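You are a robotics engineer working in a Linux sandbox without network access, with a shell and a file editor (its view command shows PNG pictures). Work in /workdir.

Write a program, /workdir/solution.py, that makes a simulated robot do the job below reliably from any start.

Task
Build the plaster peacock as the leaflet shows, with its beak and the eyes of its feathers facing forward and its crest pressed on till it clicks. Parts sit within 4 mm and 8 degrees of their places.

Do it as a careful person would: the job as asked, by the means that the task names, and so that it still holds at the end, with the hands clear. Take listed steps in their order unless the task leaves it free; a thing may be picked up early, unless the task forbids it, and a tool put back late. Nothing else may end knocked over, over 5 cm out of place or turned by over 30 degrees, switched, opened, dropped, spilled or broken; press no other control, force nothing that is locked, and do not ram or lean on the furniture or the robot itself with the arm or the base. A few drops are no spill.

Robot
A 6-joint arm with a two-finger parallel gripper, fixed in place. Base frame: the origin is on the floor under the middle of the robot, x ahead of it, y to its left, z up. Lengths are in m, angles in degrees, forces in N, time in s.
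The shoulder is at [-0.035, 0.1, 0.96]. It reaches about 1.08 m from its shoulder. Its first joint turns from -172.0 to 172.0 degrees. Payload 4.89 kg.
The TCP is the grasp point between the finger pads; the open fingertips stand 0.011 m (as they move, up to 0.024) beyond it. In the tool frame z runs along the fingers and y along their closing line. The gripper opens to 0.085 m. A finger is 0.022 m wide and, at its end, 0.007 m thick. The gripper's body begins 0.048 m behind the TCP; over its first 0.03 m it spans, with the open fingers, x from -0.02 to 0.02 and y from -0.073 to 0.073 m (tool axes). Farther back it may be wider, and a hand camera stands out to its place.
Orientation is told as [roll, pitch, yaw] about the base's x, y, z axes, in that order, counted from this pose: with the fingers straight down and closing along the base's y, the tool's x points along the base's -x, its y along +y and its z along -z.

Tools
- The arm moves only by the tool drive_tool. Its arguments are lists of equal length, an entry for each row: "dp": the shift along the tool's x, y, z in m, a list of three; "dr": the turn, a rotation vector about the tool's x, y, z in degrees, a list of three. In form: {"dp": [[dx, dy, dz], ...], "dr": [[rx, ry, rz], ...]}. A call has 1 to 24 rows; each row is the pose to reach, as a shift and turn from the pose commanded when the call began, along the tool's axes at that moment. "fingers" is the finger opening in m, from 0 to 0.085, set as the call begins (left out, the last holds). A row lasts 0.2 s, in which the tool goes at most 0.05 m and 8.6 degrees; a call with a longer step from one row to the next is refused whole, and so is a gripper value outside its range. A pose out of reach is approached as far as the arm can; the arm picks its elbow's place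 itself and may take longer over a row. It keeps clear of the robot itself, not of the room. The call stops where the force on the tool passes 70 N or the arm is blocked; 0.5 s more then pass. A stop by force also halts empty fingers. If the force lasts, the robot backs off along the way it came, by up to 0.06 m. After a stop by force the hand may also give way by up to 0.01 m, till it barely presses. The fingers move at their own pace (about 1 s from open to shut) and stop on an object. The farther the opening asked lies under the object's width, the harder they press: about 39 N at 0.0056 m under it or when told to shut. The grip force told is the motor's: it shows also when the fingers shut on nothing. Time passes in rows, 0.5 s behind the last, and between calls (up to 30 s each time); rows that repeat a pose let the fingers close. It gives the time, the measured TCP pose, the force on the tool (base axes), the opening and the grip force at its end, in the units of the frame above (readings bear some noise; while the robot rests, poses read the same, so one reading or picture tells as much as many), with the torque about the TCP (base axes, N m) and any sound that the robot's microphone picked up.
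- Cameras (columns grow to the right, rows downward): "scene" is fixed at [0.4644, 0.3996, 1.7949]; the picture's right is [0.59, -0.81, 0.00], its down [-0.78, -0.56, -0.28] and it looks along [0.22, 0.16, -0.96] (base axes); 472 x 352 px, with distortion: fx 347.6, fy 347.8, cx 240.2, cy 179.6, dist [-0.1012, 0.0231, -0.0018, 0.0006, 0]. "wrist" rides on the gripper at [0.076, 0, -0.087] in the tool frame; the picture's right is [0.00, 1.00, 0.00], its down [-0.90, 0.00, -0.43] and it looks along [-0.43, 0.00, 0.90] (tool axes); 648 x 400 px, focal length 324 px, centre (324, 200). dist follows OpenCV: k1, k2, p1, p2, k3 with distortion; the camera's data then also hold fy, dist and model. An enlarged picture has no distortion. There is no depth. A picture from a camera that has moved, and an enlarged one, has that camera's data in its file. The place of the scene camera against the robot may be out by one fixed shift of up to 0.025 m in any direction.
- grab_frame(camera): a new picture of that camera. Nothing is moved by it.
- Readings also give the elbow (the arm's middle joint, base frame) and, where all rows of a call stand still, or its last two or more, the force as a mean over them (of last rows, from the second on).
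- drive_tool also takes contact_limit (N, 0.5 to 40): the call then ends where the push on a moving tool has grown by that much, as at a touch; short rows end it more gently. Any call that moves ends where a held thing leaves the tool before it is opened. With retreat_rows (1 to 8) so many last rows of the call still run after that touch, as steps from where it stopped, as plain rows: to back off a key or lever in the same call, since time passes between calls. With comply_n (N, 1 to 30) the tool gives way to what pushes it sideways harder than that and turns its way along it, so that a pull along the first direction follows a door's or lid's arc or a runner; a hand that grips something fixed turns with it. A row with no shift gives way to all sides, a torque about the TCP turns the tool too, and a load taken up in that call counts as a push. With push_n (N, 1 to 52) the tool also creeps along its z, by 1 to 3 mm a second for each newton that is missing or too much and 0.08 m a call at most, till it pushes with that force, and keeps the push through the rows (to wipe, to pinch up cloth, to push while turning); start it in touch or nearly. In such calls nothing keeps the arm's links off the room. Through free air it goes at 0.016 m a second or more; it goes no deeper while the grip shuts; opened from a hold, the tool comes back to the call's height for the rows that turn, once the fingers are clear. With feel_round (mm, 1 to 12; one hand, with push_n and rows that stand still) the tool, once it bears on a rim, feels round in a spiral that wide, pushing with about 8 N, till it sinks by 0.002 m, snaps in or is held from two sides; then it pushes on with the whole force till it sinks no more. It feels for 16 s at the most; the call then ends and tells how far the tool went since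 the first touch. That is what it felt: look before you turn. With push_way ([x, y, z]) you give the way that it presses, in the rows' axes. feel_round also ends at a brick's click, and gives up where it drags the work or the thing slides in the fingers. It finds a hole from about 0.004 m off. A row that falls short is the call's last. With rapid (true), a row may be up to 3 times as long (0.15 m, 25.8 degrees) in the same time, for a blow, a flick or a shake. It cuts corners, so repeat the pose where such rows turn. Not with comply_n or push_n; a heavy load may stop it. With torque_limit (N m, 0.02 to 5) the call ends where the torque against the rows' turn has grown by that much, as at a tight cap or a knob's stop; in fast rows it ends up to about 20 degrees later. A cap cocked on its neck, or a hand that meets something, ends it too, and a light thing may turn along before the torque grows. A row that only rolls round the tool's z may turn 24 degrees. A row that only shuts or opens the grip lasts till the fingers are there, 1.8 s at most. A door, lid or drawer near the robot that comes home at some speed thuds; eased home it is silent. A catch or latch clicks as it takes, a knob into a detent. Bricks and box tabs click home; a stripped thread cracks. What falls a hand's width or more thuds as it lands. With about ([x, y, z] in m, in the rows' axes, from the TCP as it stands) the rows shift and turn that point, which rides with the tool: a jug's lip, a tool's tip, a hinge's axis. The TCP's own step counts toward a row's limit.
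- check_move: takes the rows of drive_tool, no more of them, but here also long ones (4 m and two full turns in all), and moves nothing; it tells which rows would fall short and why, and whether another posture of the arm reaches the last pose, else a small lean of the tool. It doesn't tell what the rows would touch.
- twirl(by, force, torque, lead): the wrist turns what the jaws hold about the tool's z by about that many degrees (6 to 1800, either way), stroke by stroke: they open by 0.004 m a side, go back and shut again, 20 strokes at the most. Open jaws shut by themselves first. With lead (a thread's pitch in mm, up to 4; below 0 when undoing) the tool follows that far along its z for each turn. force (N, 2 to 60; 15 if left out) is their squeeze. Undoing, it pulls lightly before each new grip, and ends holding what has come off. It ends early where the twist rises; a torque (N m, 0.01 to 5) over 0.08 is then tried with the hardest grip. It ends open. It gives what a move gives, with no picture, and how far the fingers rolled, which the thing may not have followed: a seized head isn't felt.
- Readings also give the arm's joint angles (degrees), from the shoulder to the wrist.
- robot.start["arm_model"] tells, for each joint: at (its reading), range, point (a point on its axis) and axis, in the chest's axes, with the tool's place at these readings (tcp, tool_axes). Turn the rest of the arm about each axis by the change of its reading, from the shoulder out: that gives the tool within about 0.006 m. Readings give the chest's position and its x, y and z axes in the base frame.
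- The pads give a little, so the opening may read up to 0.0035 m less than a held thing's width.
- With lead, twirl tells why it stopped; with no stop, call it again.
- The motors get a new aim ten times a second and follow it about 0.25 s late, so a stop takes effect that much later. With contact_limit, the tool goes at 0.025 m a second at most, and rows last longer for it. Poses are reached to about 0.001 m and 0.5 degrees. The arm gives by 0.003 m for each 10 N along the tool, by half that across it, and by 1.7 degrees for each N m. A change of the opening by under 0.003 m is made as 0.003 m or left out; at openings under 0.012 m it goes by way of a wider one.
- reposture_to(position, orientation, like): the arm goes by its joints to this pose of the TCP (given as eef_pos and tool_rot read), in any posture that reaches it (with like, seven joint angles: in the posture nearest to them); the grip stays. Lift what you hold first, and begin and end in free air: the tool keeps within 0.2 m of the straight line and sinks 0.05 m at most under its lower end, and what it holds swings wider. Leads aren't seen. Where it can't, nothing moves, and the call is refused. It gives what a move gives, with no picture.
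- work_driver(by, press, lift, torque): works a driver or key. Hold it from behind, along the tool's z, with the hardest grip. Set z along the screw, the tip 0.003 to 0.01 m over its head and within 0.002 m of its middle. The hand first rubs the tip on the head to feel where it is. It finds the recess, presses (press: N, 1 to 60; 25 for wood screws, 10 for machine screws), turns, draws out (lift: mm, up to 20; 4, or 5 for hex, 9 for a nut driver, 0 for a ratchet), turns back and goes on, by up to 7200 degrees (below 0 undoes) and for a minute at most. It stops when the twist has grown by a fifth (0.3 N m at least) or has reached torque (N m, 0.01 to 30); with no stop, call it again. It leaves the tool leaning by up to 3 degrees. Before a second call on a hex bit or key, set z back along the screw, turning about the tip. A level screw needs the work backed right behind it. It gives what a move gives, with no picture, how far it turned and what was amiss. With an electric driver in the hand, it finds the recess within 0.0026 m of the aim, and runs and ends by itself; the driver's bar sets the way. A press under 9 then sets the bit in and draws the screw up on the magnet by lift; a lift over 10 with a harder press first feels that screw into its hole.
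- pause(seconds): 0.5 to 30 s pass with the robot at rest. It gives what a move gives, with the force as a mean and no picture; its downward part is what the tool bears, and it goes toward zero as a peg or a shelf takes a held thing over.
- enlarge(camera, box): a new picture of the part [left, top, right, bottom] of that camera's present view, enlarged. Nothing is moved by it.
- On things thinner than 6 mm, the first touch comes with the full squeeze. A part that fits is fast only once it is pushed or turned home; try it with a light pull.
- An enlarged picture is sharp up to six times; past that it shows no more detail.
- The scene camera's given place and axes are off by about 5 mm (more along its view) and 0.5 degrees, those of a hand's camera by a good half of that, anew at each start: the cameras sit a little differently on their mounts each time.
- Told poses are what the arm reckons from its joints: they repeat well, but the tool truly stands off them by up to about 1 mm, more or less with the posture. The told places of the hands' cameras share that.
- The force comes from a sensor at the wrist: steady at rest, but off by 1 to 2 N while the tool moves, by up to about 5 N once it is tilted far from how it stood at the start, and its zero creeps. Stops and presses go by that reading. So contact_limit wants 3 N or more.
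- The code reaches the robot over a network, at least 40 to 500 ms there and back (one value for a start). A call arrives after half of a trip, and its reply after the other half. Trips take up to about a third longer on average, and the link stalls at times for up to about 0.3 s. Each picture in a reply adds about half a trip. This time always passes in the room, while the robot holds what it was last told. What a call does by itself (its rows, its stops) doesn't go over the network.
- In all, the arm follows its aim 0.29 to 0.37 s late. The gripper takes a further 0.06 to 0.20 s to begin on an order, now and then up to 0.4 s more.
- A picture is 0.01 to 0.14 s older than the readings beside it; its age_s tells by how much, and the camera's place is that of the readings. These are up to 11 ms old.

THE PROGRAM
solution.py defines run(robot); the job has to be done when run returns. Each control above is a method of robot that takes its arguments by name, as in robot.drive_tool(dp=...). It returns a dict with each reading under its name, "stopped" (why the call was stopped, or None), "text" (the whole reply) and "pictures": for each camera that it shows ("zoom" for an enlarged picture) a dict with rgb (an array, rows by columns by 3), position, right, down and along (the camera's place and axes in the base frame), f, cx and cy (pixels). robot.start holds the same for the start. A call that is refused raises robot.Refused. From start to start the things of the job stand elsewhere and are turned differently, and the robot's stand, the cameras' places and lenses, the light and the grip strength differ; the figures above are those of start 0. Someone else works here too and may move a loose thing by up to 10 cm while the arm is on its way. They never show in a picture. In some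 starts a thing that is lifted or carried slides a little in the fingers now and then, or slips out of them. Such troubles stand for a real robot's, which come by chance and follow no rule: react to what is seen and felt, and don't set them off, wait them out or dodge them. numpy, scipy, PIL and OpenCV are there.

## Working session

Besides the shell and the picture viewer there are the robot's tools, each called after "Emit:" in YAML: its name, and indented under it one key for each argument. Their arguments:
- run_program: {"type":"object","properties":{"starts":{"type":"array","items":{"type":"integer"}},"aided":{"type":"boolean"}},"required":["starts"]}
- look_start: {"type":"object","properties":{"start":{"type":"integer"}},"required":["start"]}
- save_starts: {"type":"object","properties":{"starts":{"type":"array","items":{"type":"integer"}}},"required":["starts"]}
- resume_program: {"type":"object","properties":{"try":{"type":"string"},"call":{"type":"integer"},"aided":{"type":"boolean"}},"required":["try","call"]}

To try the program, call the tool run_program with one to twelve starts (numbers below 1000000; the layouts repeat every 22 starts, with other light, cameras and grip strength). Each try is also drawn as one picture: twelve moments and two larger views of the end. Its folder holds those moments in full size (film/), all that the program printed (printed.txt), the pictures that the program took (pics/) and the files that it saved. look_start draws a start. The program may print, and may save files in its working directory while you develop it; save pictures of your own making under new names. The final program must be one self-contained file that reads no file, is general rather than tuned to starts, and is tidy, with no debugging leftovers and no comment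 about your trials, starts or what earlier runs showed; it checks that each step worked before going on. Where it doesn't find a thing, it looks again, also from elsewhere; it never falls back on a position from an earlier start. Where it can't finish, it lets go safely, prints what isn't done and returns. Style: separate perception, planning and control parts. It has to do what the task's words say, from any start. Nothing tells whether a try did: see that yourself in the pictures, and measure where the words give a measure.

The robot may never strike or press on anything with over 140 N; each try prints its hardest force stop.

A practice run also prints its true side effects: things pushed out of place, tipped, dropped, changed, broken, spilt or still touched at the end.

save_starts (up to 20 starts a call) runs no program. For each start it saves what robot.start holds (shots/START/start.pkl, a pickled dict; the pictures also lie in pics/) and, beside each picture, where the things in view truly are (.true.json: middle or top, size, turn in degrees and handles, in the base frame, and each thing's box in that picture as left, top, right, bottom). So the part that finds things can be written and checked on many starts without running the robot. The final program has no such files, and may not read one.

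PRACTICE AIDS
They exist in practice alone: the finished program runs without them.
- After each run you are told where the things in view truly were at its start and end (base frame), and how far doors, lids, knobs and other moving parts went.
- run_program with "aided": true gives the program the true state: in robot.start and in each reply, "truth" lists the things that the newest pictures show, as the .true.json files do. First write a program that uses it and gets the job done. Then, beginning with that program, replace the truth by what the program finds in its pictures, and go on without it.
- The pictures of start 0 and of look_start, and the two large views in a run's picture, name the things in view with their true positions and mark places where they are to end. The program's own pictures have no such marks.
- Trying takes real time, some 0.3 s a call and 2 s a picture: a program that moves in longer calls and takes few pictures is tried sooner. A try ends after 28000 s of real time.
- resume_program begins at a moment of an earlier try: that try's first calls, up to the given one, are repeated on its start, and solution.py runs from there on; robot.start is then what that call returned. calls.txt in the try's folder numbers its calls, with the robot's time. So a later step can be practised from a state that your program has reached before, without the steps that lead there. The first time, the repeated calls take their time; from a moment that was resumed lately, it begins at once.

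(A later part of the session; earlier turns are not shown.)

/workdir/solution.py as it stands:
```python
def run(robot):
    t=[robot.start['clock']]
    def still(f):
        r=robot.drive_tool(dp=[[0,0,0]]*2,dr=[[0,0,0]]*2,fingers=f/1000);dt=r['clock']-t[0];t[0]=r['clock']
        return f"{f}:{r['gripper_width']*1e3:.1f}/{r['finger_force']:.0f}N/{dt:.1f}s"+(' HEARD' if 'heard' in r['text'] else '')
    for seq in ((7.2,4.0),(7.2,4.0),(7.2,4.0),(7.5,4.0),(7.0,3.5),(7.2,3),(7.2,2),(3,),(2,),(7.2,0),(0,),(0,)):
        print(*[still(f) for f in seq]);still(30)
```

```bash
cd /workdir && ls && wc -l src/*.py && cat dev/mk.py dev/debug.py dev/lg.sh dev/res.py && ls dev
```

```text
data
dev
holds
m0.png
m1.png
mont.py
pics
runs
s_body.png
s_crest.png
s_feather.png
s_neck.png
s_plinth.png
shots
solution.py
src
start0
sv
   177 src/a_geometry.py
   234 src/b_kit.py
   246 src/c1_fit.py
    83 src/c2_world.py
   246 src/c3_find.py
   204 src/d1_motion.py
   394 src/d2_grips.py
    78 src/e_control.py
    51 src/f_rig.py
   163 src/g_scout.py
   177 src/h_hands.py
   128 src/i_job.py
  2181 total
import sys,glob
src=''.join(open(f).read() for f in sorted(glob.glob('/workdir/src/*.py'))+sys.argv[1:])
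open('/workdir/solution.py','w').write(src)


import pickle as _pk,time as _tm,sys as _sys,traceback as _tb
np.set_printoptions(precision=1,suppress=True,linewidth=200)
SC=np.array([1e3]*3+[1]*3);LOG=[];RIGS=[];T0=_tm.time();REC=[];CALLS=[0]
def D(*a): print('%4.0f c%d'%(_tm.time()-T0,CALLS[0]),*a,file=open('debug.txt','a'))
def wrap(owner,name):
    def deco(f):
        old=getattr(owner,name) if owner else globals()[name]
        new=lambda *a,**k: f(old,*a,**k)
        setattr(owner,name,new) if owner else globals().__setitem__(name,new)
    return deco
def caller(n=3): return _sys._getframe(n).f_code.co_name
@wrap(Rig,'__init__')
def _(old,s,robot):
    class R:
        start=robot.start;Refused=robot.Refused
        def __getattr__(_,n): return getattr(robot,n)
        def enlarge(_,**k):
            r=robot.enlarge(**k);TRUTH.append(r.get('truth'));return r
    old(s,R());RIGS.append(s)
TRUTH=[]
def terr(t,i):
    T=TRUTH[i]
    if not T: return ''
    T=T.get('things',T) if isinstance(T,dict) else T
    if isinstance(T,dict): T=[x for v in T.values() for x in (v['things'] if isinstance(v,dict) else v)]
    c=[x for x in T if t.kind.name in x['name']]
    if not c: return ''
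    x=min(c,key=lambda x:np.linalg.norm(x['centre']-t.middle))
    return f" TRUE {(x['centre']-t.middle)@t.pose[:3,:3]*1e3} tilt {x['tilt']}/{lean(t.pose[:3,2]):.1f}"

@wrap(Rig,'look')
def _(old,s,points=None):
    p=old(s,points);CALLS[0]+=1
    LOG.append((caller(),cv2.imencode('.png',(p.rgb*255+.5).astype(np.uint8))[1],p.camera,p.f,p.centre,s.arm.pose,s.arm.width,[(str(t),t.pose) for t in s.world.things],p.told));p.index=len(LOG)-1
    return p
@wrap(Arm,'note')
def _(old,s,reply):
    if not hasattr(s,'pose'): return old(s,reply)
    CALLS[0]+=1
    extra=[l for l in reply['text'].split('\n') if l and not l.startswith(('clock','eef','tool','joint','elbow','chest','ft_','force','gripper','finger','mean force'))]
    extra=[l for l in extra if any(w in l.lower() for w in ('sound','click','thud','crack','left','short','hear','block'))]
    if extra: D('      SAYS',[l[:140] for l in extra])
    return old(s,reply)
@wrap(None,'recognise')
def _(old,kind,picture,point,level,others):
    t,sc=old(kind,picture,point,level,others);REC.append((picture.index,str(t),point,level,[(str(o),o.pose) for o in others]))
    if sc<.8 and sc>.55 or t.pose[2,2]<.9 and sc>.55: D(f'  #{picture.index} recognise {t} {sc:.2f} at {t.middle*1e3} yaw {heading(t.pose[:,0]):.0f} up {t.pose[2,2]:.2f}')
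    return t,sc
def fitlog(name,pics):
    @wrap(None,name)
    def _(old,t,*a,**k):
        p0=t.pose;m=old(t,*a,**k);pp=a[pics];pp=pp if isinstance(pp,list) else [pp]
        for p in pp: LOG[p.index]=LOG[p.index][:7]+([(str(o),o.pose) for o in RIGS[0].world.things],)+LOG[p.index][8:]
        ref=t.home() if name=='fit_seated' else p0
        if caller() not in('refine','seat_in_blocks'): D(f'    #{[p.index for p in pp]} {name} {t} {m.share:.2f}/{m.expected}',untwist(inverse(ref)@t.pose)*SC,terr(t,pp[-1].index))
        return m
fitlog('on_table',0);fitlog('fit_seated',0);fitlog('fit_held',1)
@wrap(Rig,'nose')
def _(old,s,tool,stride,limit):
    r=old(s,tool,stride,limit);f=_sys._getframe(2)
    if 'seat' in f.f_locals and s.held:
        h=f.f_locals['seat'].pose@f.f_locals['spin'];D('    nose',limit,r,'off',untwist(inverse(h)@s.held.pose)*SC,'F',s.arm.force@h[:3,:3],'sq %.0f'%s.arm.squeeze)
    elif r: D('    nose',caller(),limit,'touched; short by',untwist(inverse(tool)@s.arm.pose)*SC,'F',s.arm.force)
    return r
@wrap(Hands,'close_on')
def _(old,s,t,g):
    try: old(s,t,g)
    finally: D('  close_on',t,'cost %.2f'%g.cost,'tool',untwist(g.tool@turn('x',180))*SC,'w %.1f/%.1f'%(s.arm.width*1e3,g.width*1e3),'sq %.0f'%s.arm.squeeze)
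@wrap(Hands,'take')
def _(old,s,t,seats,k): D('TAKE',t,len(seats),t.middle*1e3);old(s,t,seats,k)
@wrap(Hands,'put')
def _(old,s,seats,k): D('PUT',s.rig.held,len(seats));old(s,seats,k)
@wrap(Hands,'slide_plinth')
def _(old,s,g,poses): D('SLIDE',untwist(poses[0])*SC,untwist(poses[-1])*SC);old(s,g,poses)
@wrap(Job,'take_stock')
def _(old,s): D('STOCK');old(s);D('  missing',[k.paint for k in s.scout.missing()],'blocks',len(s.world.all_of(BLOCK)),'corr',untwist(s.rig.arm.correction)*SC)
@wrap(Trouble,'__init__')
def _(old,s,*a):
    old(s,*a)
    if caller()!='plan_path': D('TROUBLE',*a)
@wrap(None,'run')
def _(old,robot):
    try: old(robot)
    finally:
        w=RIGS[0].world;D('END')
        _pk.dump(TRUTH,open('truth.pkl','wb'));_pk.dump(LOG,open('log.pkl','wb'));_pk.dump((REC,[(str(t),t.pose) for t in w.things],w.level,np.packbits(w.table.usable),np.packbits(w.table.outline),RIGS[0].arm.correction),open('world.pkl','wb'))
Job.MOST_TROUBLES=4
STATES={};PLACES=[p for st in STEPS for p in st.places]
@wrap(Job,'advance')
def _(old,s,step):
    w=s.world
    if not s.rig.held:
        ix=lambda p:next((i for i,q in enumerate(PLACES) if q is p),p)
        STATES[CALLS[0]]=([(str(t),t.pose,t.seat and (w.things.index(t.seat.host) if t.seat.host in w.things else -1,ix(t.seat.place),t.seat.depth)) for t in w.things],w.level,np.packbits(w.table.usable),np.packbits(w.table.outline),s.rig.arm.correction,s.rig.arm.mount,s.scout.azimuth,s.site_ready)
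        _pk.dump(STATES,open('states.pkl','wb'))
    old(s,step)
#!/bin/bash
cut -c1-175 runs/$1/debug.txt | awk '/nose (8|4) False/{next} {print}' | sed 's/  */ /g'
# python dev/res.py RUN CALL [extra files]: builds a solution that goes on from the saved state
import sys,pickle,zlib,base64,os
S=pickle.load(open(f'/workdir/runs/{sys.argv[1]}/states.pkl','rb'))
if len(sys.argv)<3: print(list(S));sys.exit()
c=int(sys.argv[2]);b=base64.b64encode(zlib.compress(pickle.dumps(S[c]))).decode()
open('/tmp/res.py','w').write(f'''
import zlib,base64
_S=_pk.loads(zlib.decompress(base64.b64decode("{b}")));CALLS[0]={c}
_K=dict(plinth=PLINTH,body=BODY,neck=NECK,crest=CREST,block=BLOCK,leaflet=LEAFLET,green=GREEN,yellow=YELLOW,pink=PINK,purple=PURPLE)
@wrap(Job,'__init__')
def _(old,s,robot):
    class R:
        start=dict(robot.start);Refused=robot.Refused
        def __getattr__(_,n): return getattr(robot,n)
    R.start['pictures']=dict(scene=None,wrist=dict(right=[1,0,0],down=[0,1,0],along=[0,0,1],position=[0,0,0]))
    old(s,R());w=s.world
    things,w.level,us,ol,s.rig.arm.correction,s.rig.arm.mount,s.scout.azimuth,s.site_ready=_S
    w.things=[Thing(_K[n.split()[0]],p) for n,p,_ in things]
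    for t,(_,_,q) in zip(w.things,things):
        if q: t.seat=Seat(w.things[q[0]],PLACES[q[1]] if isinstance(q[1],int) else q[1],q[2])
    sh=w.table.usable.shape;w.table.usable,w.table.outline=(np.unpackbits(a)[:sh[0]*sh[1]].reshape(sh)>0 for a in (us,ol))
_first=[1]
@wrap(Job,'take_stock')
def _(old,s):
    if not(_first and _first.pop()): old(s)
''')
os.system('python /workdir/dev/mk.py /workdir/dev/debug.py /tmp/res.py '+' '.join(sys.argv[3:]))
D.pkl
cal3.pkl
colors.py
debug.py
dims.py
draw.py
dry.py
ed.py
exp1.py
exp2.py
exp3.py
exp4.py
exp5.py
exp_common.py
holds.py
k.py
lg.sh
lib0.py
load.py
meas1.py
meas2.py
meas3.py
meas4.py
mk.py
model.py
refine.py
res.py
show.py
show2.py
showlog.py
slab.py
sub.py
t1.py
t10.py
t11.py
t12.py
t13.py
t14.py
t15.py
t16.py
t17.py
t18.py
t2.py
t20.py
t21.py
t22.py
t23.py
t24.py
t3.py
t4.py
t5.py
t6.py
t7.py
t8.py
t9.py
truthworld.py
viz.py
```

```bash
cd /workdir && cat src/a_geometry.py src/b_kit.py src/c1_fit.py
```

```text
"""Builds the plaster peacock: feathers from the outside in, then body, neck and crest.

Lengths are in metres and angles in degrees; a pose is a 4 x 4 matrix.
Parts of the program: geometry, the kit, perception, planning, control, the job.
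"""
import contextlib
import copy
import functools
import itertools
import math
import re
from collections import namedtuple

import cv2
import numpy as np
from scipy.optimize import least_squares
from scipy.sparse import coo_matrix
from scipy.sparse.csgraph import dijkstra
from scipy.spatial import ConvexHull, cKDTree
from scipy.spatial.transform import Rotation

MM = 0.001
UP = np.array([0.0, 0.0, 1.0])


class Trouble(Exception):
    """A step did not work; the job may try it again."""


class NoWay(Trouble):
    """The planner found no way to a pose; nothing has moved."""


# ============================================================================
# Geometry
# ============================================================================

def rigid(rotation=None, position=(0, 0, 0)):
    pose = np.eye(4)
    if rotation is not None:
        pose[:3, :3] = rotation
    pose[:3, 3] = position
    return pose


def shift(x=0.0, y=0.0, z=0.0):
    return rigid(position=(x, y, z))


def turn(axis, degrees):
    """A turn about the axis 'x', 'y' or 'z'."""
    i, j = {"x": (1, 2), "y": (2, 0), "z": (0, 1)}[axis]
    c, s = math.cos(math.radians(degrees)), math.sin(math.radians(degrees))
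    pose = np.eye(4)
    pose[i, i], pose[i, j], pose[j, i], pose[j, j] = c, -s, s, c
    return pose


def standing(x, y, z, yaw):
    return shift(x, y, z) @ turn("z", yaw)


def twist(step):
    """The pose of a shift step[:3] and a rotation vector step[3:]."""
    return rigid(cv2.Rodrigues(np.radians(np.array(step[3:], float)))[0], step[:3])


def untwist(pose):
    return np.r_[pose[:3, 3], Rotation.from_matrix(pose[:3, :3]).as_rotvec(degrees=True)]


def inverse(pose):
    return rigid(pose[:3, :3].T, -pose[:3, :3].T @ pose[:3, 3])


def moved(pose, points):
    return np.asarray(points) @ pose[:3, :3].T + pose[:3, 3]


def unit(vectors):
    return vectors / np.linalg.norm(vectors, axis=-1, keepdims=True)


def gap(a, b):
    """Distance and angle between two poses."""
    step = untwist(inverse(a) @ b)
    return np.linalg.norm(step[:3]), np.linalg.norm(step[3:])


def between(a, b, share):
    return a @ twist(untwist(inverse(a) @ b) * share)


def heading(vector):
    return np.degrees(np.arctan2(vector[1], vector[0]))


def lean(vector):
    """Angle of a unit vector from straight up."""
    return np.degrees(np.arccos(np.clip(vector[2], -1, 1)))


def onto(a, b):
    """The shortest turn that takes the direction a to the direction b."""
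    return rigid(Rotation.align_vectors([b], [a])[0].as_matrix())


def thinned(points, spacing):
    return points[np.sort(np.unique(np.floor(points / spacing), axis=0, return_index=True)[1])]


def box_corners(low, high):
    return np.array(list(itertools.product(*zip(low, high))), float)


def ring(rx, ry, z, y=0.0, count=24, power=2.0):
    """Points of a level ellipse (or a squarer oval) about the z axis."""
    a = np.linspace(0, 2 * np.pi, count, endpoint=False)
    c, s = np.cos(a), np.sin(a)
    scale = (abs(c) ** power + abs(s) ** power) ** (-1 / power)
    return np.c_[rx * c * scale, y + ry * s * scale, np.full(count, z)]


def ovoid(radii, centre, low, high, count=32):
    """Points of an ellipsoid that is cut off flat at two heights."""
    ends = np.arcsin(np.clip((np.array([low, high]) - centre[2]) / radii[2], -0.995, 0.995))
    return np.vstack([ring(radii[0] * np.cos(a), radii[1] * np.cos(a), radii[2] * np.sin(a), count=count)
                      for a in np.linspace(*ends, count // 2 - 2)]) + centre


def slab(outline, front, back):
    """An outline in x and z, drawn out along y."""
    return np.array([(x, y, z) for x, z in np.asarray(outline)[:, :2] for y in (front, back)])


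class Piece:
    """A convex solid of one paint, given by points in millimetres.

    `traced` says that its outline is looked for in pictures, and `slack` how rough that outline is.
    """

    def __init__(self, paint, points, traced=True, slack=0.0):
        hull = ConvexHull(np.asarray(points) * MM)
        self.paint, self.traced, self.slack = paint, traced, slack
        self.points, self.triangles = hull.points[hull.vertices], hull.points[hull.simplices]
        self.planes = hull.equations[np.unique(hull.equations.round(7), axis=0, return_index=True)[1]]
        self.centre = (self.points.min(0) + self.points.max(0)) / 2
        self.radius = np.linalg.norm(self.points - self.centre, axis=1).max()
        gaps = abs(self.planes[:, :3] @ self.centre + self.planes[:, 3])
        self.across, self.thickness = self.planes[gaps.argmin(), :3], 2 * gaps.min()
        self.printed = self.thickness < 0.2 * MM

    def surface(self, spacing):
        """Points that lie at most about `spacing` apart all over the solid."""
        a, b, c = self.triangles.transpose(1, 0, 2)
        areas = np.linalg.norm(np.cross(b - a, c - a), axis=1) / 2
        count, chance = int(8 * areas.sum() / spacing ** 2) + 1, np.random.default_rng(0)
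        picks = self.triangles[chance.choice(len(areas), count, p=areas / areas.sum())]
        return (picks * chance.dirichlet((1, 1, 1), count)[:, :, None]).sum(1)

    def edge_on(self, eye):
        """Whether it is flat and seen from the side."""
        limit = 0.15 if self.printed else 0.3
        return self.thickness < 0.2 * self.radius and abs(self.across @ unit(eye - self.centre)) < limit

    def ray_depths(self, origin, rays):
        """How far each unit ray runs till it enters the solid; infinite where it misses."""
        depths = np.full(len(rays), np.inf)
        to_centre = self.centre - origin
        near = np.flatnonzero(to_centre @ to_centre - (rays @ to_centre) ** 2 < self.radius ** 2)
        if len(near):
            rate = rays[near] @ self.planes[:, :3].T
            at = -(self.planes[:, :3] @ origin + self.planes[:, 3]) / np.where(rate == 0, 1e-12, rate)
            enters = np.where(rate < 0, at, -np.inf).max(1)
            leaves = np.where(rate >= 0, at, np.inf).min(1)
            depths[near] = np.where((enters < leaves) & (enters > 0), enters, np.inf)
        return depths


# ============================================================================
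# The kit and the hand: shapes in millimetres, the front toward -y and z up
# ============================================================================

# Where the pads can close on a thing: the middle, the closing line, the spots (tool x
# and z) where the middle may lie on the pads, and how much worse it is than the best way.
Pinch = namedtuple("Pinch", "middle line spots cost")


class Kind:
    """The shape of a thing, the paint that it is known by, and the ways to pinch it.

    `foot` is its height over the table when it stands; `pegged` says that it ends in a peg.
    """

    def __init__(self, name, paint, pieces, pinches=(), spacing=3 * MM, foot=0.0, pegged=False, turned=False):
        self.name, self.paint, self.pieces, self.pinches = name, paint, pieces, pinches
        self.spacing, self.foot, self.pegged, self.turned = spacing, foot, pegged, turned
        self.points = np.vstack([piece.points for piece in pieces])
        self.corners = box_corners(self.points.min(0), self.points.max(0))
        self.centre = self.corners.mean(0)
        self.radius = np.linalg.norm(self.points - self.centre, axis=1).max()

    def skin(self):
        surfaces = [piece.surface(self.spacing) for piece in self.pieces]
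        return thinned(np.vstack([self.points] + surfaces), self.spacing)

    def painted_centre(self):
        return np.vstack([piece.surface(self.spacing) for piece in self.pieces if piece.paint == self.paint]).mean(0)

    def painted_area(self):
        """The area that its paint covers in a picture, as a mean over all sides."""
        return ConvexHull(np.vstack([piece.points for piece in self.pieces if piece.paint == self.paint])).area / 4

    def rests(self):
        """The poses in which it can rest on a table at height zero, upright first."""
        facets, weight = ConvexHull(self.points).equations, self.painted_centre
        heights = -(facets[:, :3] @ weight + facets[:, 3])
        downs = [-UP]
        for index in np.argsort(heights)[:(heights < 1.3 * heights.min()).sum()]:
            down = facets[index, :3]
            overhang = (facets[:, :3] @ (weight + heights[index] * down) + facets[:, 3]).max()
            known = any(abs(down[2] - other[2]) < 0.3 if self.turned else down @ other > 0.7 for other in downs)
            if overhang < 0.01 * MM and not known:
                downs.append(down)
        return [shift(z=self.foot)] + [self.laid(onto(down, -UP), 0.0) for down in downs[1:]]

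    def laid(self, pose, level):
        """The pose raised or lowered till the thing touches a table."""
        return shift(z=level - moved(pose, self.points)[:, 2].min()) @ pose

    def spun(self, pose):
        """The poses that look the same as this one."""
        return [pose @ turn("z", angle) for angle in range(0, 360, 15)] if self.turned else [pose]


class Thing:
    """Something on the table or in the hand; `seat` tells where it is plugged in, if it is."""

    def __init__(self, kind, pose):
        self.kind, self.pose, self.seat = kind, pose, None

    @property
    def middle(self):
        return moved(self.pose, self.kind.centre)

    def home(self):
        """The pose at the bottom of its seat."""
        return min(self.kind.spun(self.seat.pose), key=lambda pose: gap(pose, self.pose)[1])

    def window(self, margin=10 * MM):
        """The corners of a box round it."""
        return moved(self.pose, box_corners(self.kind.corners[0] - margin, self.kind.corners[-1] + margin))

    def __str__(self):
        return f"{self.kind.paint} feather" if self.kind.name == "feather" else self.kind.name


FAN = shift(0, 42 * MM, 34 * MM)
FAN_RADIUS, SOCKET_STEP = 62, 20
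SOCKET_DEPTH, BLOCK_DEPTH = 24 * MM, 20 * MM
BLOCK_SOCKETS = [shift(x * MM, 0, 10 * MM) for x in (-90, -30, 30, 90)]


def make_plinth():
    def arc(radius, low, high, count):
        angles = np.radians(np.linspace(low, high, count))
        return np.c_[radius * np.cos(angles), 34 + radius * np.sin(angles)]

    foot = np.r_[arc(FAN_RADIUS, 0, 22.5, 7), [(FAN_RADIUS, 23)]]
    pieces = [Piece("teal", np.r_[slab(arc(FAN_RADIUS, 22.5, 157.5, 37), 32, 52),
                                  slab(arc(FAN_RADIUS - 1, 22.5, 157.5, 37), 31, 53)]),
              Piece("teal", slab(np.r_[foot, foot * (-1, 1)], 31, 53), traced=False),
              Piece("white", np.vstack([ring(rx, ry, z, count=48, power=3) for rx, ry, z in
                                        ((105, 78, 0), (105.2, 78.2, 13), (100.2, 73, 23))]), slack=1.7 * MM),
              Piece("white", box_corners((-5, -23, 23), (5, -1, 33)), traced=False)]
    mouth = slab([(-4.3, FAN_RADIUS - 0.11), (0, FAN_RADIUS + 0.05), (4.3, FAN_RADIUS - 0.11)], -4.3, 4.3)
    for k in range(-3, 4):
        pieces.append(Piece("dark", moved(shift(0, 42, 34) @ turn("y", k * SOCKET_STEP), mouth)))
    for x, z in arc(54, 10, 170, 17):
        pieces.append(Piece("gold", slab(ring(2.75, 2.75, 0, z, 12) + (x, 0, 0), 30.6, 30.7)))
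    pinches = [Pinch((0, 42, 80), (0, 1, 0), [(0, 0)], 0), Pinch((0, -12, 29), (1, 0, 0), [(0, 21), (6, 21.5)], 1)]
    return Kind("plinth", "teal", pieces, pinches, 5 * MM)


def make_feather(paint):
    half = [(4.5, 30), (17.5, 74), (19.1, 82), (20.4, 90), (20.15, 98), (17.7, 108), (11.7, 116), (3.6, 120)]
    rim = [(side * x, z) for x, z in half for side in (-1, 1)]
    face = [(side * (x - 0.8), z - 0.8 * (z > 100)) for x, z in half for side in (-1, 1)]
    pieces = [Piece(paint, np.r_[slab(rim, -3.2, 3.2), slab(face, -4, 4)]),
              Piece(paint, box_corners((-4, -4, 0), (4, 4, 30)))]
    for shade, rx, rz, z, y in (("white", 14.5, 18, 94.7, -4.4), ("teal", 11.4, 14.4, 93.6, -4.5),
                                ("dark", 6.3, 7.7, 92.6, -4.65)):
        pieces.append(Piece(shade, slab(ring(rx, rz, 0, z), y - 0.02, y)))
    pinches = [Pinch((0, 0, 94), (0, 1, 0), [(0, 0), (0, 12)], 0),
               Pinch((0, 0, 93), (1, 0, 0), [(0, 20), (9.3, 20.3), (-9.3, 20.3)], 2)]
    return Kind("feather", paint, pieces, pinches, foot=10 * MM, pegged=True)


def make_body():
    pieces = [Piece("blue", ovoid((24.7, 36.7, 27.35), (0, 0, 20.2), 0, 43)),
              Piece("dark", box_corners((-5.37, -16.37, 43), (5.37, -5.63, 43.03))),
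              Piece("dark", box_corners((-5.4, -11.4, -0.03), (5.4, 11.4, 0)))]
    for side, (x, y, z, ry, rz) in itertools.product((-1, 1), (
            (19.5, -0.4, 32.4, 19.3, 5.75), (21.8, 3.4, 26.3, 18.4, 5.5), (22.1, 7.8, 19.9, 16.4, 5))):
        pieces.append(Piece("green", ovoid((3.4, ry, rz), (side * x, y, z), 0, 43, 16), traced=False))
    pinches = [Pinch((0, 0, 22), (turn("z", yaw) @ turn("y", roll))[:3, 0], [(0, 10)], np.hypot(yaw, roll) / 15)
               for yaw in (0, -15, 15) for roll in (0, -15, 15)]
    return Kind("body", "blue", pieces, pinches + [Pinch((0, 0, 21), (0, 1, 0), [(0, 6)], 3)])


def make_neck():
    rings = [ring(r, r, z, y, 16) for z, r, y in ((17.6, 9.25, 0), (26, 10.6, -0.2), (36, 9.55, -3.1),
                                                  (46, 8.05, -3), (56, 7.1, -0.45), (68, 6.75, 2.3))]
    pieces = [Piece("blue", np.r_[lower, upper]) for lower, upper in zip(rings, rings[1:])]
    pieces += [Piece("blue", ovoid((8.85, 11.35, 9.5), (0, -0.95, 74.2), 0, 81.2, 24)),
               Piece("white", box_corners((-4.9, -4.9, 0), (4.9, 4.9, 17.6))),
               Piece("white", np.vstack([ring(r, r, z, count=12) for r, z in ((3, 81.2), (3, 87.5), (2, 88.5))])),
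               Piece("yellow", np.r_[slab(ring(3.75, 3.75, 0, 73.3, 12), -11, -11),
                                     slab(ring(0.5, 0.5, 0, 70.8, 6), -22.5, -22.5)])]
    pinches = [Pinch((0, -1, 74), (1, 0, 0), [(0, 4), (0, 14)], 0)]
    pinches += [Pinch((0, -2.5, z), turn("z", roll)[:3, 0], [(0, 17), (6.5, 19.5), (-6.5, 19.5)], 1)
                for z in (31, 40) for roll in (0, 34, 79, 101, 146)]
    return Kind("neck", "blue", pieces, pinches, pegged=True)


def make_crest():
    pieces = [Piece("gold", np.r_[ring(6.9, 6.9, 0), ring(6.9, 6.9, 7.7)]),
              Piece("gold", np.r_[ring(6.9, 6.9, 7.7), ring(8.95, 8.95, 16), ring(7.1, 7.1, 19)], slack=0.4 * MM),
              Piece("dark", np.r_[ring(3.2, 3.2, -0.03, count=12), ring(3.2, 3.2, 0, count=12)])]
    pinches = [Pinch((0, 0, 14), (1, 0, 0), [(0, 13), (0, 17), (7, 20), (-7, 20)], 0)]
    return Kind("crest", "gold", pieces, pinches, turned=True)


def make_block():
    pieces = [Piece("wood", box_corners((-120, -35, 29.9), (120, 35, 30)), slack=MM),
              Piece("side", box_corners((-120, -35, 0), (120, 35, 29.9)), traced=False)]
< truncated lines 341-363 >
..."Step", "kind host places depth")
STEPS = [Step(GREEN, PLINTH, [fan_socket(-3), fan_socket(3)], SOCKET_DEPTH),
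         Step(YELLOW, PLINTH, [fan_socket(-2), fan_socket(2)], SOCKET_DEPTH),
         Step(PINK, PLINTH, [fan_socket(-1), fan_socket(1)], SOCKET_DEPTH),
         Step(PURPLE, PLINTH, [fan_socket(0)], SOCKET_DEPTH),
         Step(BODY, PLINTH, [shift(0, -12 * MM, 23 * MM)], 10 * MM),
         Step(NECK, BODY, [shift(0, -11 * MM, 25.4 * MM)], 17.6 * MM),
         Step(CREST, NECK, [shift(z=81.2 * MM)], 7.3 * MM)]


class Seat:
    """A place on a host where a part is plugged in along its own z."""

    def __init__(self, host, place, depth):
        self.host, self.place, self.depth = host, place, depth

    @property
    def pose(self):
        return self.host.pose @ self.place


WIDEST = 85 * MM
CAMERA = rigid((turn("y", -25.52) @ turn("z", 90))[:3, :3], (76 * MM, 0, -87 * MM))


def fingertip(opening):
    """How far the fingertips stand beyond the TCP."""
    return 24 * MM - 0.93 * (57 * MM - math.sqrt((57 * MM) ** 2 - (opening / 2 - 5 * MM) ** 2))


@functools.lru_cache(maxsize=None)
def hand_boxes(opening):
    """The low and high corners of boxes round the hand in the tool frame, the two pads first."""
    half, tip = opening / 2 / MM, fingertip(opening) / MM
    fingers = [((-11, half, tip - 38), (11, half + 8, tip)),
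               ((-14, half + 4, tip - 46), (14, half + 16, tip - 22)),
               ((-20, half + 2, tip - 72), (20, min(half + 35, 75), tip - 42))]
    boxes = [box for (x0, y0, z0), (x1, y1, z1) in fingers
             for box in (((x0, y0, z0), (x1, y1, z1)), ((x0, -y1, z0), (x1, -y0, z1)))]
    boxes += [((-20, -73, -82), (20, 73, -47)), ((-38, -46, -142), (38, 46, -64)), ((-65, -25, -136), (-37, 25, -84)),
              ((57, -23, -111), (106, 23, -64)), ((30, -23, -126), (70, 23, -90)), ((-47, -47, -200), (47, 47, -142))]
    return np.array(boxes).transpose(1, 0, 2) * MM


@functools.lru_cache(maxsize=None)
def hand_kind(opening):
    """The parts of the hand that its camera can see."""
    low, high = hand_boxes(opening)[:, :8] / MM
    return Kind("hand", "hand", [Piece("hand", box_corners(a, b)) for a, b in zip(low, high)])


# ============================================================================
# Perception: pictures, paints, and fitting a model's edges to a picture
# ============================================================================

# Hue, its tolerance and the least saturation of the coloured paints.
HUES = {"blue": (222, 22, 0.33), "green": (113, 41, 0.33), "teal": (177, 24, 0.28), "pink": (336, 20, 0.3),
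        "purple": (277, 36, 0.2), "yellow": (47, 16, 0.64), "gold": (44, 24, 0.6)}


def ramp(value, middle, width):
    return np.clip((value - middle) / width + 0.5, 0, 1)


def likeness(paint, hsv):
    """How much colours look like a paint: 0 to 1, or a relative brightness for the plain paints."""
    hue, saturation, value = hsv[..., 0], hsv[..., 1], hsv[..., 2]
    if paint == "dark":
        return -np.log(value + 0.06)
    if paint == "wood":
        return 2.5 * np.log(value + 0.06)
    if paint == "white":
        return ramp(-saturation, -0.27, 0.3) * ramp(value, 0.22, 0.1)
    middle, tolerance, least = HUES[paint]
    like = ramp(-abs((hue - middle + 180) % 360 - 180), -tolerance, 10) * ramp(saturation, least, 0.14)
    like *= ramp(value, 0.07, 0.04)
    if paint == "yellow":
        like = np.maximum(like, ramp(-abs(hue - 60), -15, 6) * ramp(saturation, 0.45, 0.1) * ramp(value, 0.15, 0.1))
    if paint in ("gold", "yellow"):
        glint = ramp(value, 0.8, 0.08) * ramp(-abs(hue - 58), -13, 6) * ramp(saturation, 0.2, 0.1)
        like = np.maximum(like, glint)
    if paint == "gold":
        like = np.maximum(like, ramp(value, 0.82, 0.06) * ramp(-saturation, -0.22, 0.1))
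    return like


def shows_paint(paint, hsv):
    return likeness(paint, hsv) > (1.2 if paint == "dark" else 0.5)


def told_camera(data):
    axes = np.array([data["right"], data["down"], data["along"]]).T
    return rigid(Rotation.from_matrix(axes).as_matrix(), data["position"])


class Picture:
    """An undistorted picture with its camera; columns and rows count from the picture's corner."""

    def __init__(self, data, told, correction=np.eye(4), hand=None):
        self.told, self.camera = told, told @ correction
        self.f, self.centre = data["f"], np.array([data["cx"], data["cy"]])
        self.rgb = cv2.GaussianBlur(np.asarray(data["rgb"], np.float32) / 255, (0, 0), 0.7)
        self.size = np.array(self.rgb.shape[1::-1])
        self.hand = [hand] if hand else []

    def project(self, points, camera=None):
        local = moved(inverse(self.camera if camera is None else camera), points)
        return self.centre + self.f * local[..., :2] / np.maximum(local[..., 2:], 0.01)

    def rays(self, pixels):
        flat = (pixels - self.centre) / self.f
        return unit(np.concatenate([flat, np.ones(flat.shape[:-1] + (1,))], -1)) @ self.camera[:3, :3].T

    def on_level(self, pixels, height):
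        """Where the pixels' rays meet a level plane."""
        rays = self.rays(pixels)
        return self.camera[:3, 3] + rays * (height - self.camera[2, 3]) / np.minimum(rays[..., 2:], -1e-3)

    def shows(self, pixels, border=0):
        return ((pixels >= border) & (pixels < self.size - border)).all(-1)

    def pixels_per_metre(self, point):
        return self.f / np.linalg.norm(point - self.camera[:3, 3])

    def colours(self, pixels):
        at = (pixels - 0.5).astype(np.float32)
        return cv2.remap(self.rgb, at[..., 0], at[..., 1], cv2.INTER_LINEAR, borderMode=cv2.BORDER_REPLICATE)

    def mask(self, paint):
        """Where a coloured paint shows without glare."""
        hsv = cv2.cvtColor(self.rgb, cv2.COLOR_RGB2HSV)
        return shows_paint(paint, hsv) & (hsv[..., 1] > (0.45 if paint == "gold" else 0.1))

    def first_hits(self, pixels, things):
        """For each pixel the depth, the thing and the paint that it should show."""
        rays = self.rays(pixels)
        depths = np.full(len(rays), np.inf)
        owners, paints = np.full(len(rays), None), np.full(len(rays), "", "U8")
        for thing in things:
            back = inverse(thing.pose)
            origin, local = moved(back, self.camera[:3, 3]), rays @ back[:3, :3].T
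            for piece in thing.kind.pieces:
                here = piece.ray_depths(origin, local)
                nearer = here < depths
                depths[nearer], owners[nearer], paints[nearer] = here[nearer], thing, piece.paint
        return depths, owners, paints


class Edges:
    """The edges that a thing should show in a picture, and where they are found within `reach` metres."""

    def __init__(self, thing, picture, others, reach):
        self.picture, self.height = picture, thing.kind.corners[-1, 2]
        self.scale = picture.pixels_per_metre(thing.middle)
        self._predict(thing, others)
        self.found, self.seen = self.pixels.copy(), np.zeros(len(self.pixels), bool)
        if len(self.pixels):
            self._search(np.maximum(reach * self.scale + self.slacks, 2.5))

    def _predict(self, thing, others):
        picture, rows = self.picture, []
        self.across, sideways = np.zeros(3), np.zeros(2)
        spacing = max(3.0, thing.kind.radius * self.scale / 28)
        eye = moved(inverse(thing.pose), picture.camera[:3, 3])
        for piece in thing.kind.pieces:
            if not piece.traced or (piece.printed and piece.edge_on(eye)):
                continue
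            flat = picture.project(moved(thing.pose, piece.points))
            order = cv2.convexHull(flat.astype(np.float32), returnPoints=False).ravel()
            a, b = order, np.roll(order, -1)
            lengths = np.linalg.norm(flat[b] - flat[a], axis=1) + 1e-9
            ends = np.cumsum(lengths)
            count = int(np.clip(ends[-1] / spacing, 4, 400))
            along = (np.arange(count) + 0.5) * ends[-1] / count
            side = np.searchsorted(ends, along)
            share = 1 - (ends[side] - along)[:, None] / lengths[side, None]
            normals = ((flat[b] - flat[a])[side] / lengths[side, None])[:, ::-1] * [1, -1]
            row = (piece.points[a[side]] * (1 - share) + piece.points[b[side]] * share, normals,
                   np.full(count, piece.paint, "U8"), np.full(count, piece.slack))
            if piece.edge_on(eye):  # The rounded ends of a blade fade into glare.
                faces = picture.project(moved(thing.pose, [piece.centre, piece.centre + piece.across * MM]))
                self.across, sideways = thing.pose[:3, :3] @ piece.across, unit(faces[1] - faces[0])
                row = [column[abs(normals @ sideways) > 0.97] for column in row]
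            rows.append(row)
        points, normals, paints, slacks = (np.concatenate(column) for column in zip(*rows))
        world = moved(thing.pose, points)
        pixels = picture.project(world)
        own = np.linalg.norm(world - picture.camera[:3, 3], axis=1)
        probes = np.concatenate([pixels + normals * offset for offset in (-0.8, 0.8, 3.0, 2.5 * MM * self.scale)])
        things = [thing] + [other for other in others if other is not thing] + picture.hand
        depths, owners, met = (column.reshape(4, -1) for column in picture.first_hits(probes, things))
        in_front = (owners != thing) & (depths < own - 3 * MM)
        covered = in_front[1] | in_front[2] | (in_front[3] & (met[3] != "hand"))
        keep = (picture.shows(pixels, 4) & (owners[0] == thing) & (met[0] == paints) & ~covered
                & (met[1] != paints) & (met[2] != paints))
        self.points, self.normals, self.paints = points[keep], normals[keep], paints[keep]
        self.pixels, self.slacks, self.places = pixels[keep], slacks[keep] * self.scale, world[keep]
        self.flanks = abs(self.normals @ sideways) > 0.7

    def _search(self, reaches):
        offsets = np.arange(-np.ceil(reaches.max()) - 3, np.ceil(reaches.max()) + 3.1, 0.5)
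        line = self.pixels[:, None] + offsets[None, :, None] * self.normals[:, None]
        sideways = self.normals[:, None, ::-1] * [1, -1]
        profile = np.mean([self.picture.colours(line + k * sideways) for k in (-1, 0, 1)], axis=0)
        hsv = cv2.cvtColor(profile, cv2.COLOR_RGB2HSV)
        like = np.zeros(profile.shape[:2])
        for paint in set(self.paints):
            like[self.paints == paint] = likeness(paint, hsv[self.paints == paint])
        inner = offsets[3:-3]
        fall = like[:, :-6] - like[:, 6:]
        slope = np.linalg.norm(profile[:, 2:-4] - profile[:, 4:-2], axis=2)
        contrast = np.linalg.norm(profile[:, :-6] - profile[:, 6:], axis=2)
        fall[(abs(inner) > reaches[:, None] + 2) | (contrast < 0.05)] = 0
        score = np.clip(fall, 0, 1) * np.sqrt(slope) * np.exp(-0.5 * (inner / reaches[:, None]) ** 2)
        best = score.argmax(1)
        near = abs(inner - inner[best, None]) < 1.1
        best = np.where(near, slope, 0).argmax(1)
        near = abs(inner - inner[best, None]) < 1.1
        weights = near * (slope + 1e-6) ** 2
        self.found = self.pixels + self.normals * ((weights @ inner) / weights.sum(1))[:, None]
        self.seen = np.where(near, fall, 0).max(1) > 0.35

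    def misses(self, pose, camera=None):
        """By how many pixels the model at this pose misses each edge that was found.

        The flanks of a blade that is seen edge-on tell only of shifts across it.
        """
        shifts = moved(pose, self.points) - self.places
        shifts[self.flanks] = np.outer(shifts[self.flanks] @ self.across, self.across)
        return ((self.picture.project(self.places + shifts, camera) - self.found) * self.normals).sum(1)[self.seen]

    def residuals(self, pose, camera, reach, swells=(0.0,)):
        """Weighted misses; by `swells`, from its foot to its top, the thing looks bigger than its model."""
        swell = np.interp(self.points[self.seen, 2], np.linspace(0, self.height, len(swells)), swells)
        noise = np.hypot(0.4, 0.1 * MM * self.scale) + 3 * self.slacks[self.seen]
        width = np.maximum(1.5 * noise, reach * self.scale / 3)
        misses = self.misses(pose, camera) + swell * self.scale
        softened = np.sign(misses) * width * np.sqrt(np.log1p((misses / width) ** 2))
        return softened / noise / np.sqrt(max(1.0, len(misses) / 40))

    def counts(self, pose):
        """The numbers of a Match."""
        matched = abs(self.misses(pose)) < np.hypot(1.0, 0.45 * MM * self.scale) + self.slacks[self.seen]
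        return matched.sum(), len(self.points), (matched & (self.points[self.seen, 2] < 0.1 * MM)).sum()


class Match(namedtuple("Match", "found expected at_foot")):
    """How many edge points were found where the model expects them, and how many of these lie at its lower end."""

    @property
    def share(self):
        return self.found / max(self.expected, 20)

    @property
    def evidence(self):
        return 2 * self.found - self.expected


def fit(thing, pictures, others, spread, reaches=(4 * MM, 2 * MM, 1 * MM, 0.6 * MM), pivot=None):
    """Moves the thing to where the pictures show it; tells how many of its edges agree with them.

    `spread` tells how far it may be off along and about the axes of the `pivot` frame.
    """
    start, step = thing.pose, np.zeros(10)
    pivot = start if pivot is None else pivot
    rest = inverse(pivot) @ start
    for reach in reaches:
        edges = [Edges(thing, picture, others, reach) for picture in pictures]

        def residuals(x):
            pose = pivot @ twist(x[:6] * spread) @ rest
            return np.concatenate([x] + [e.residuals(pose, None, reach, x[6:] * 0.2 * MM) for e in edges])

        step = least_squares(residuals, step, max_nfev=12, xtol=1e-4, ftol=1e-4).x
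        thing.pose = pivot @ twist(step[:6] * spread) @ rest
    return Match(*np.sum([e.counts(thing.pose) for e in edges], axis=0))


def calibrate(plinth, pictures, others):
    """Finds the hand camera's error on its mount from pictures of the plinth; returns the correction."""
    spread = np.array([20 * MM, 20 * MM, 10 * MM, 0.05, 0.05, 5, 3 * MM, 3 * MM, 4 * MM, 0.4, 0.4, 0.4])
    start, step = plinth.pose, np.zeros(12)
    for reach in np.array([6, 5, 3, 2, 1, 1]) * MM:
        edges = [Edges(plinth, picture, others, reach) for picture in pictures]

        def residuals(x):
            pose, correction = start @ twist((x * spread)[:6]), twist((x * spread)[6:])
            return np.concatenate([3 * x] + [e.residuals(pose, e.picture.told @ correction, max(reach, 2 * MM))
                                             for e in edges])

        step = least_squares(residuals, step, max_nfev=15).x
        plinth.pose, correction = start @ twist((step * spread)[:6]), twist((step * spread)[6:])
        for picture in pictures:
            picture.camera = picture.told @ correction
    return correction
```

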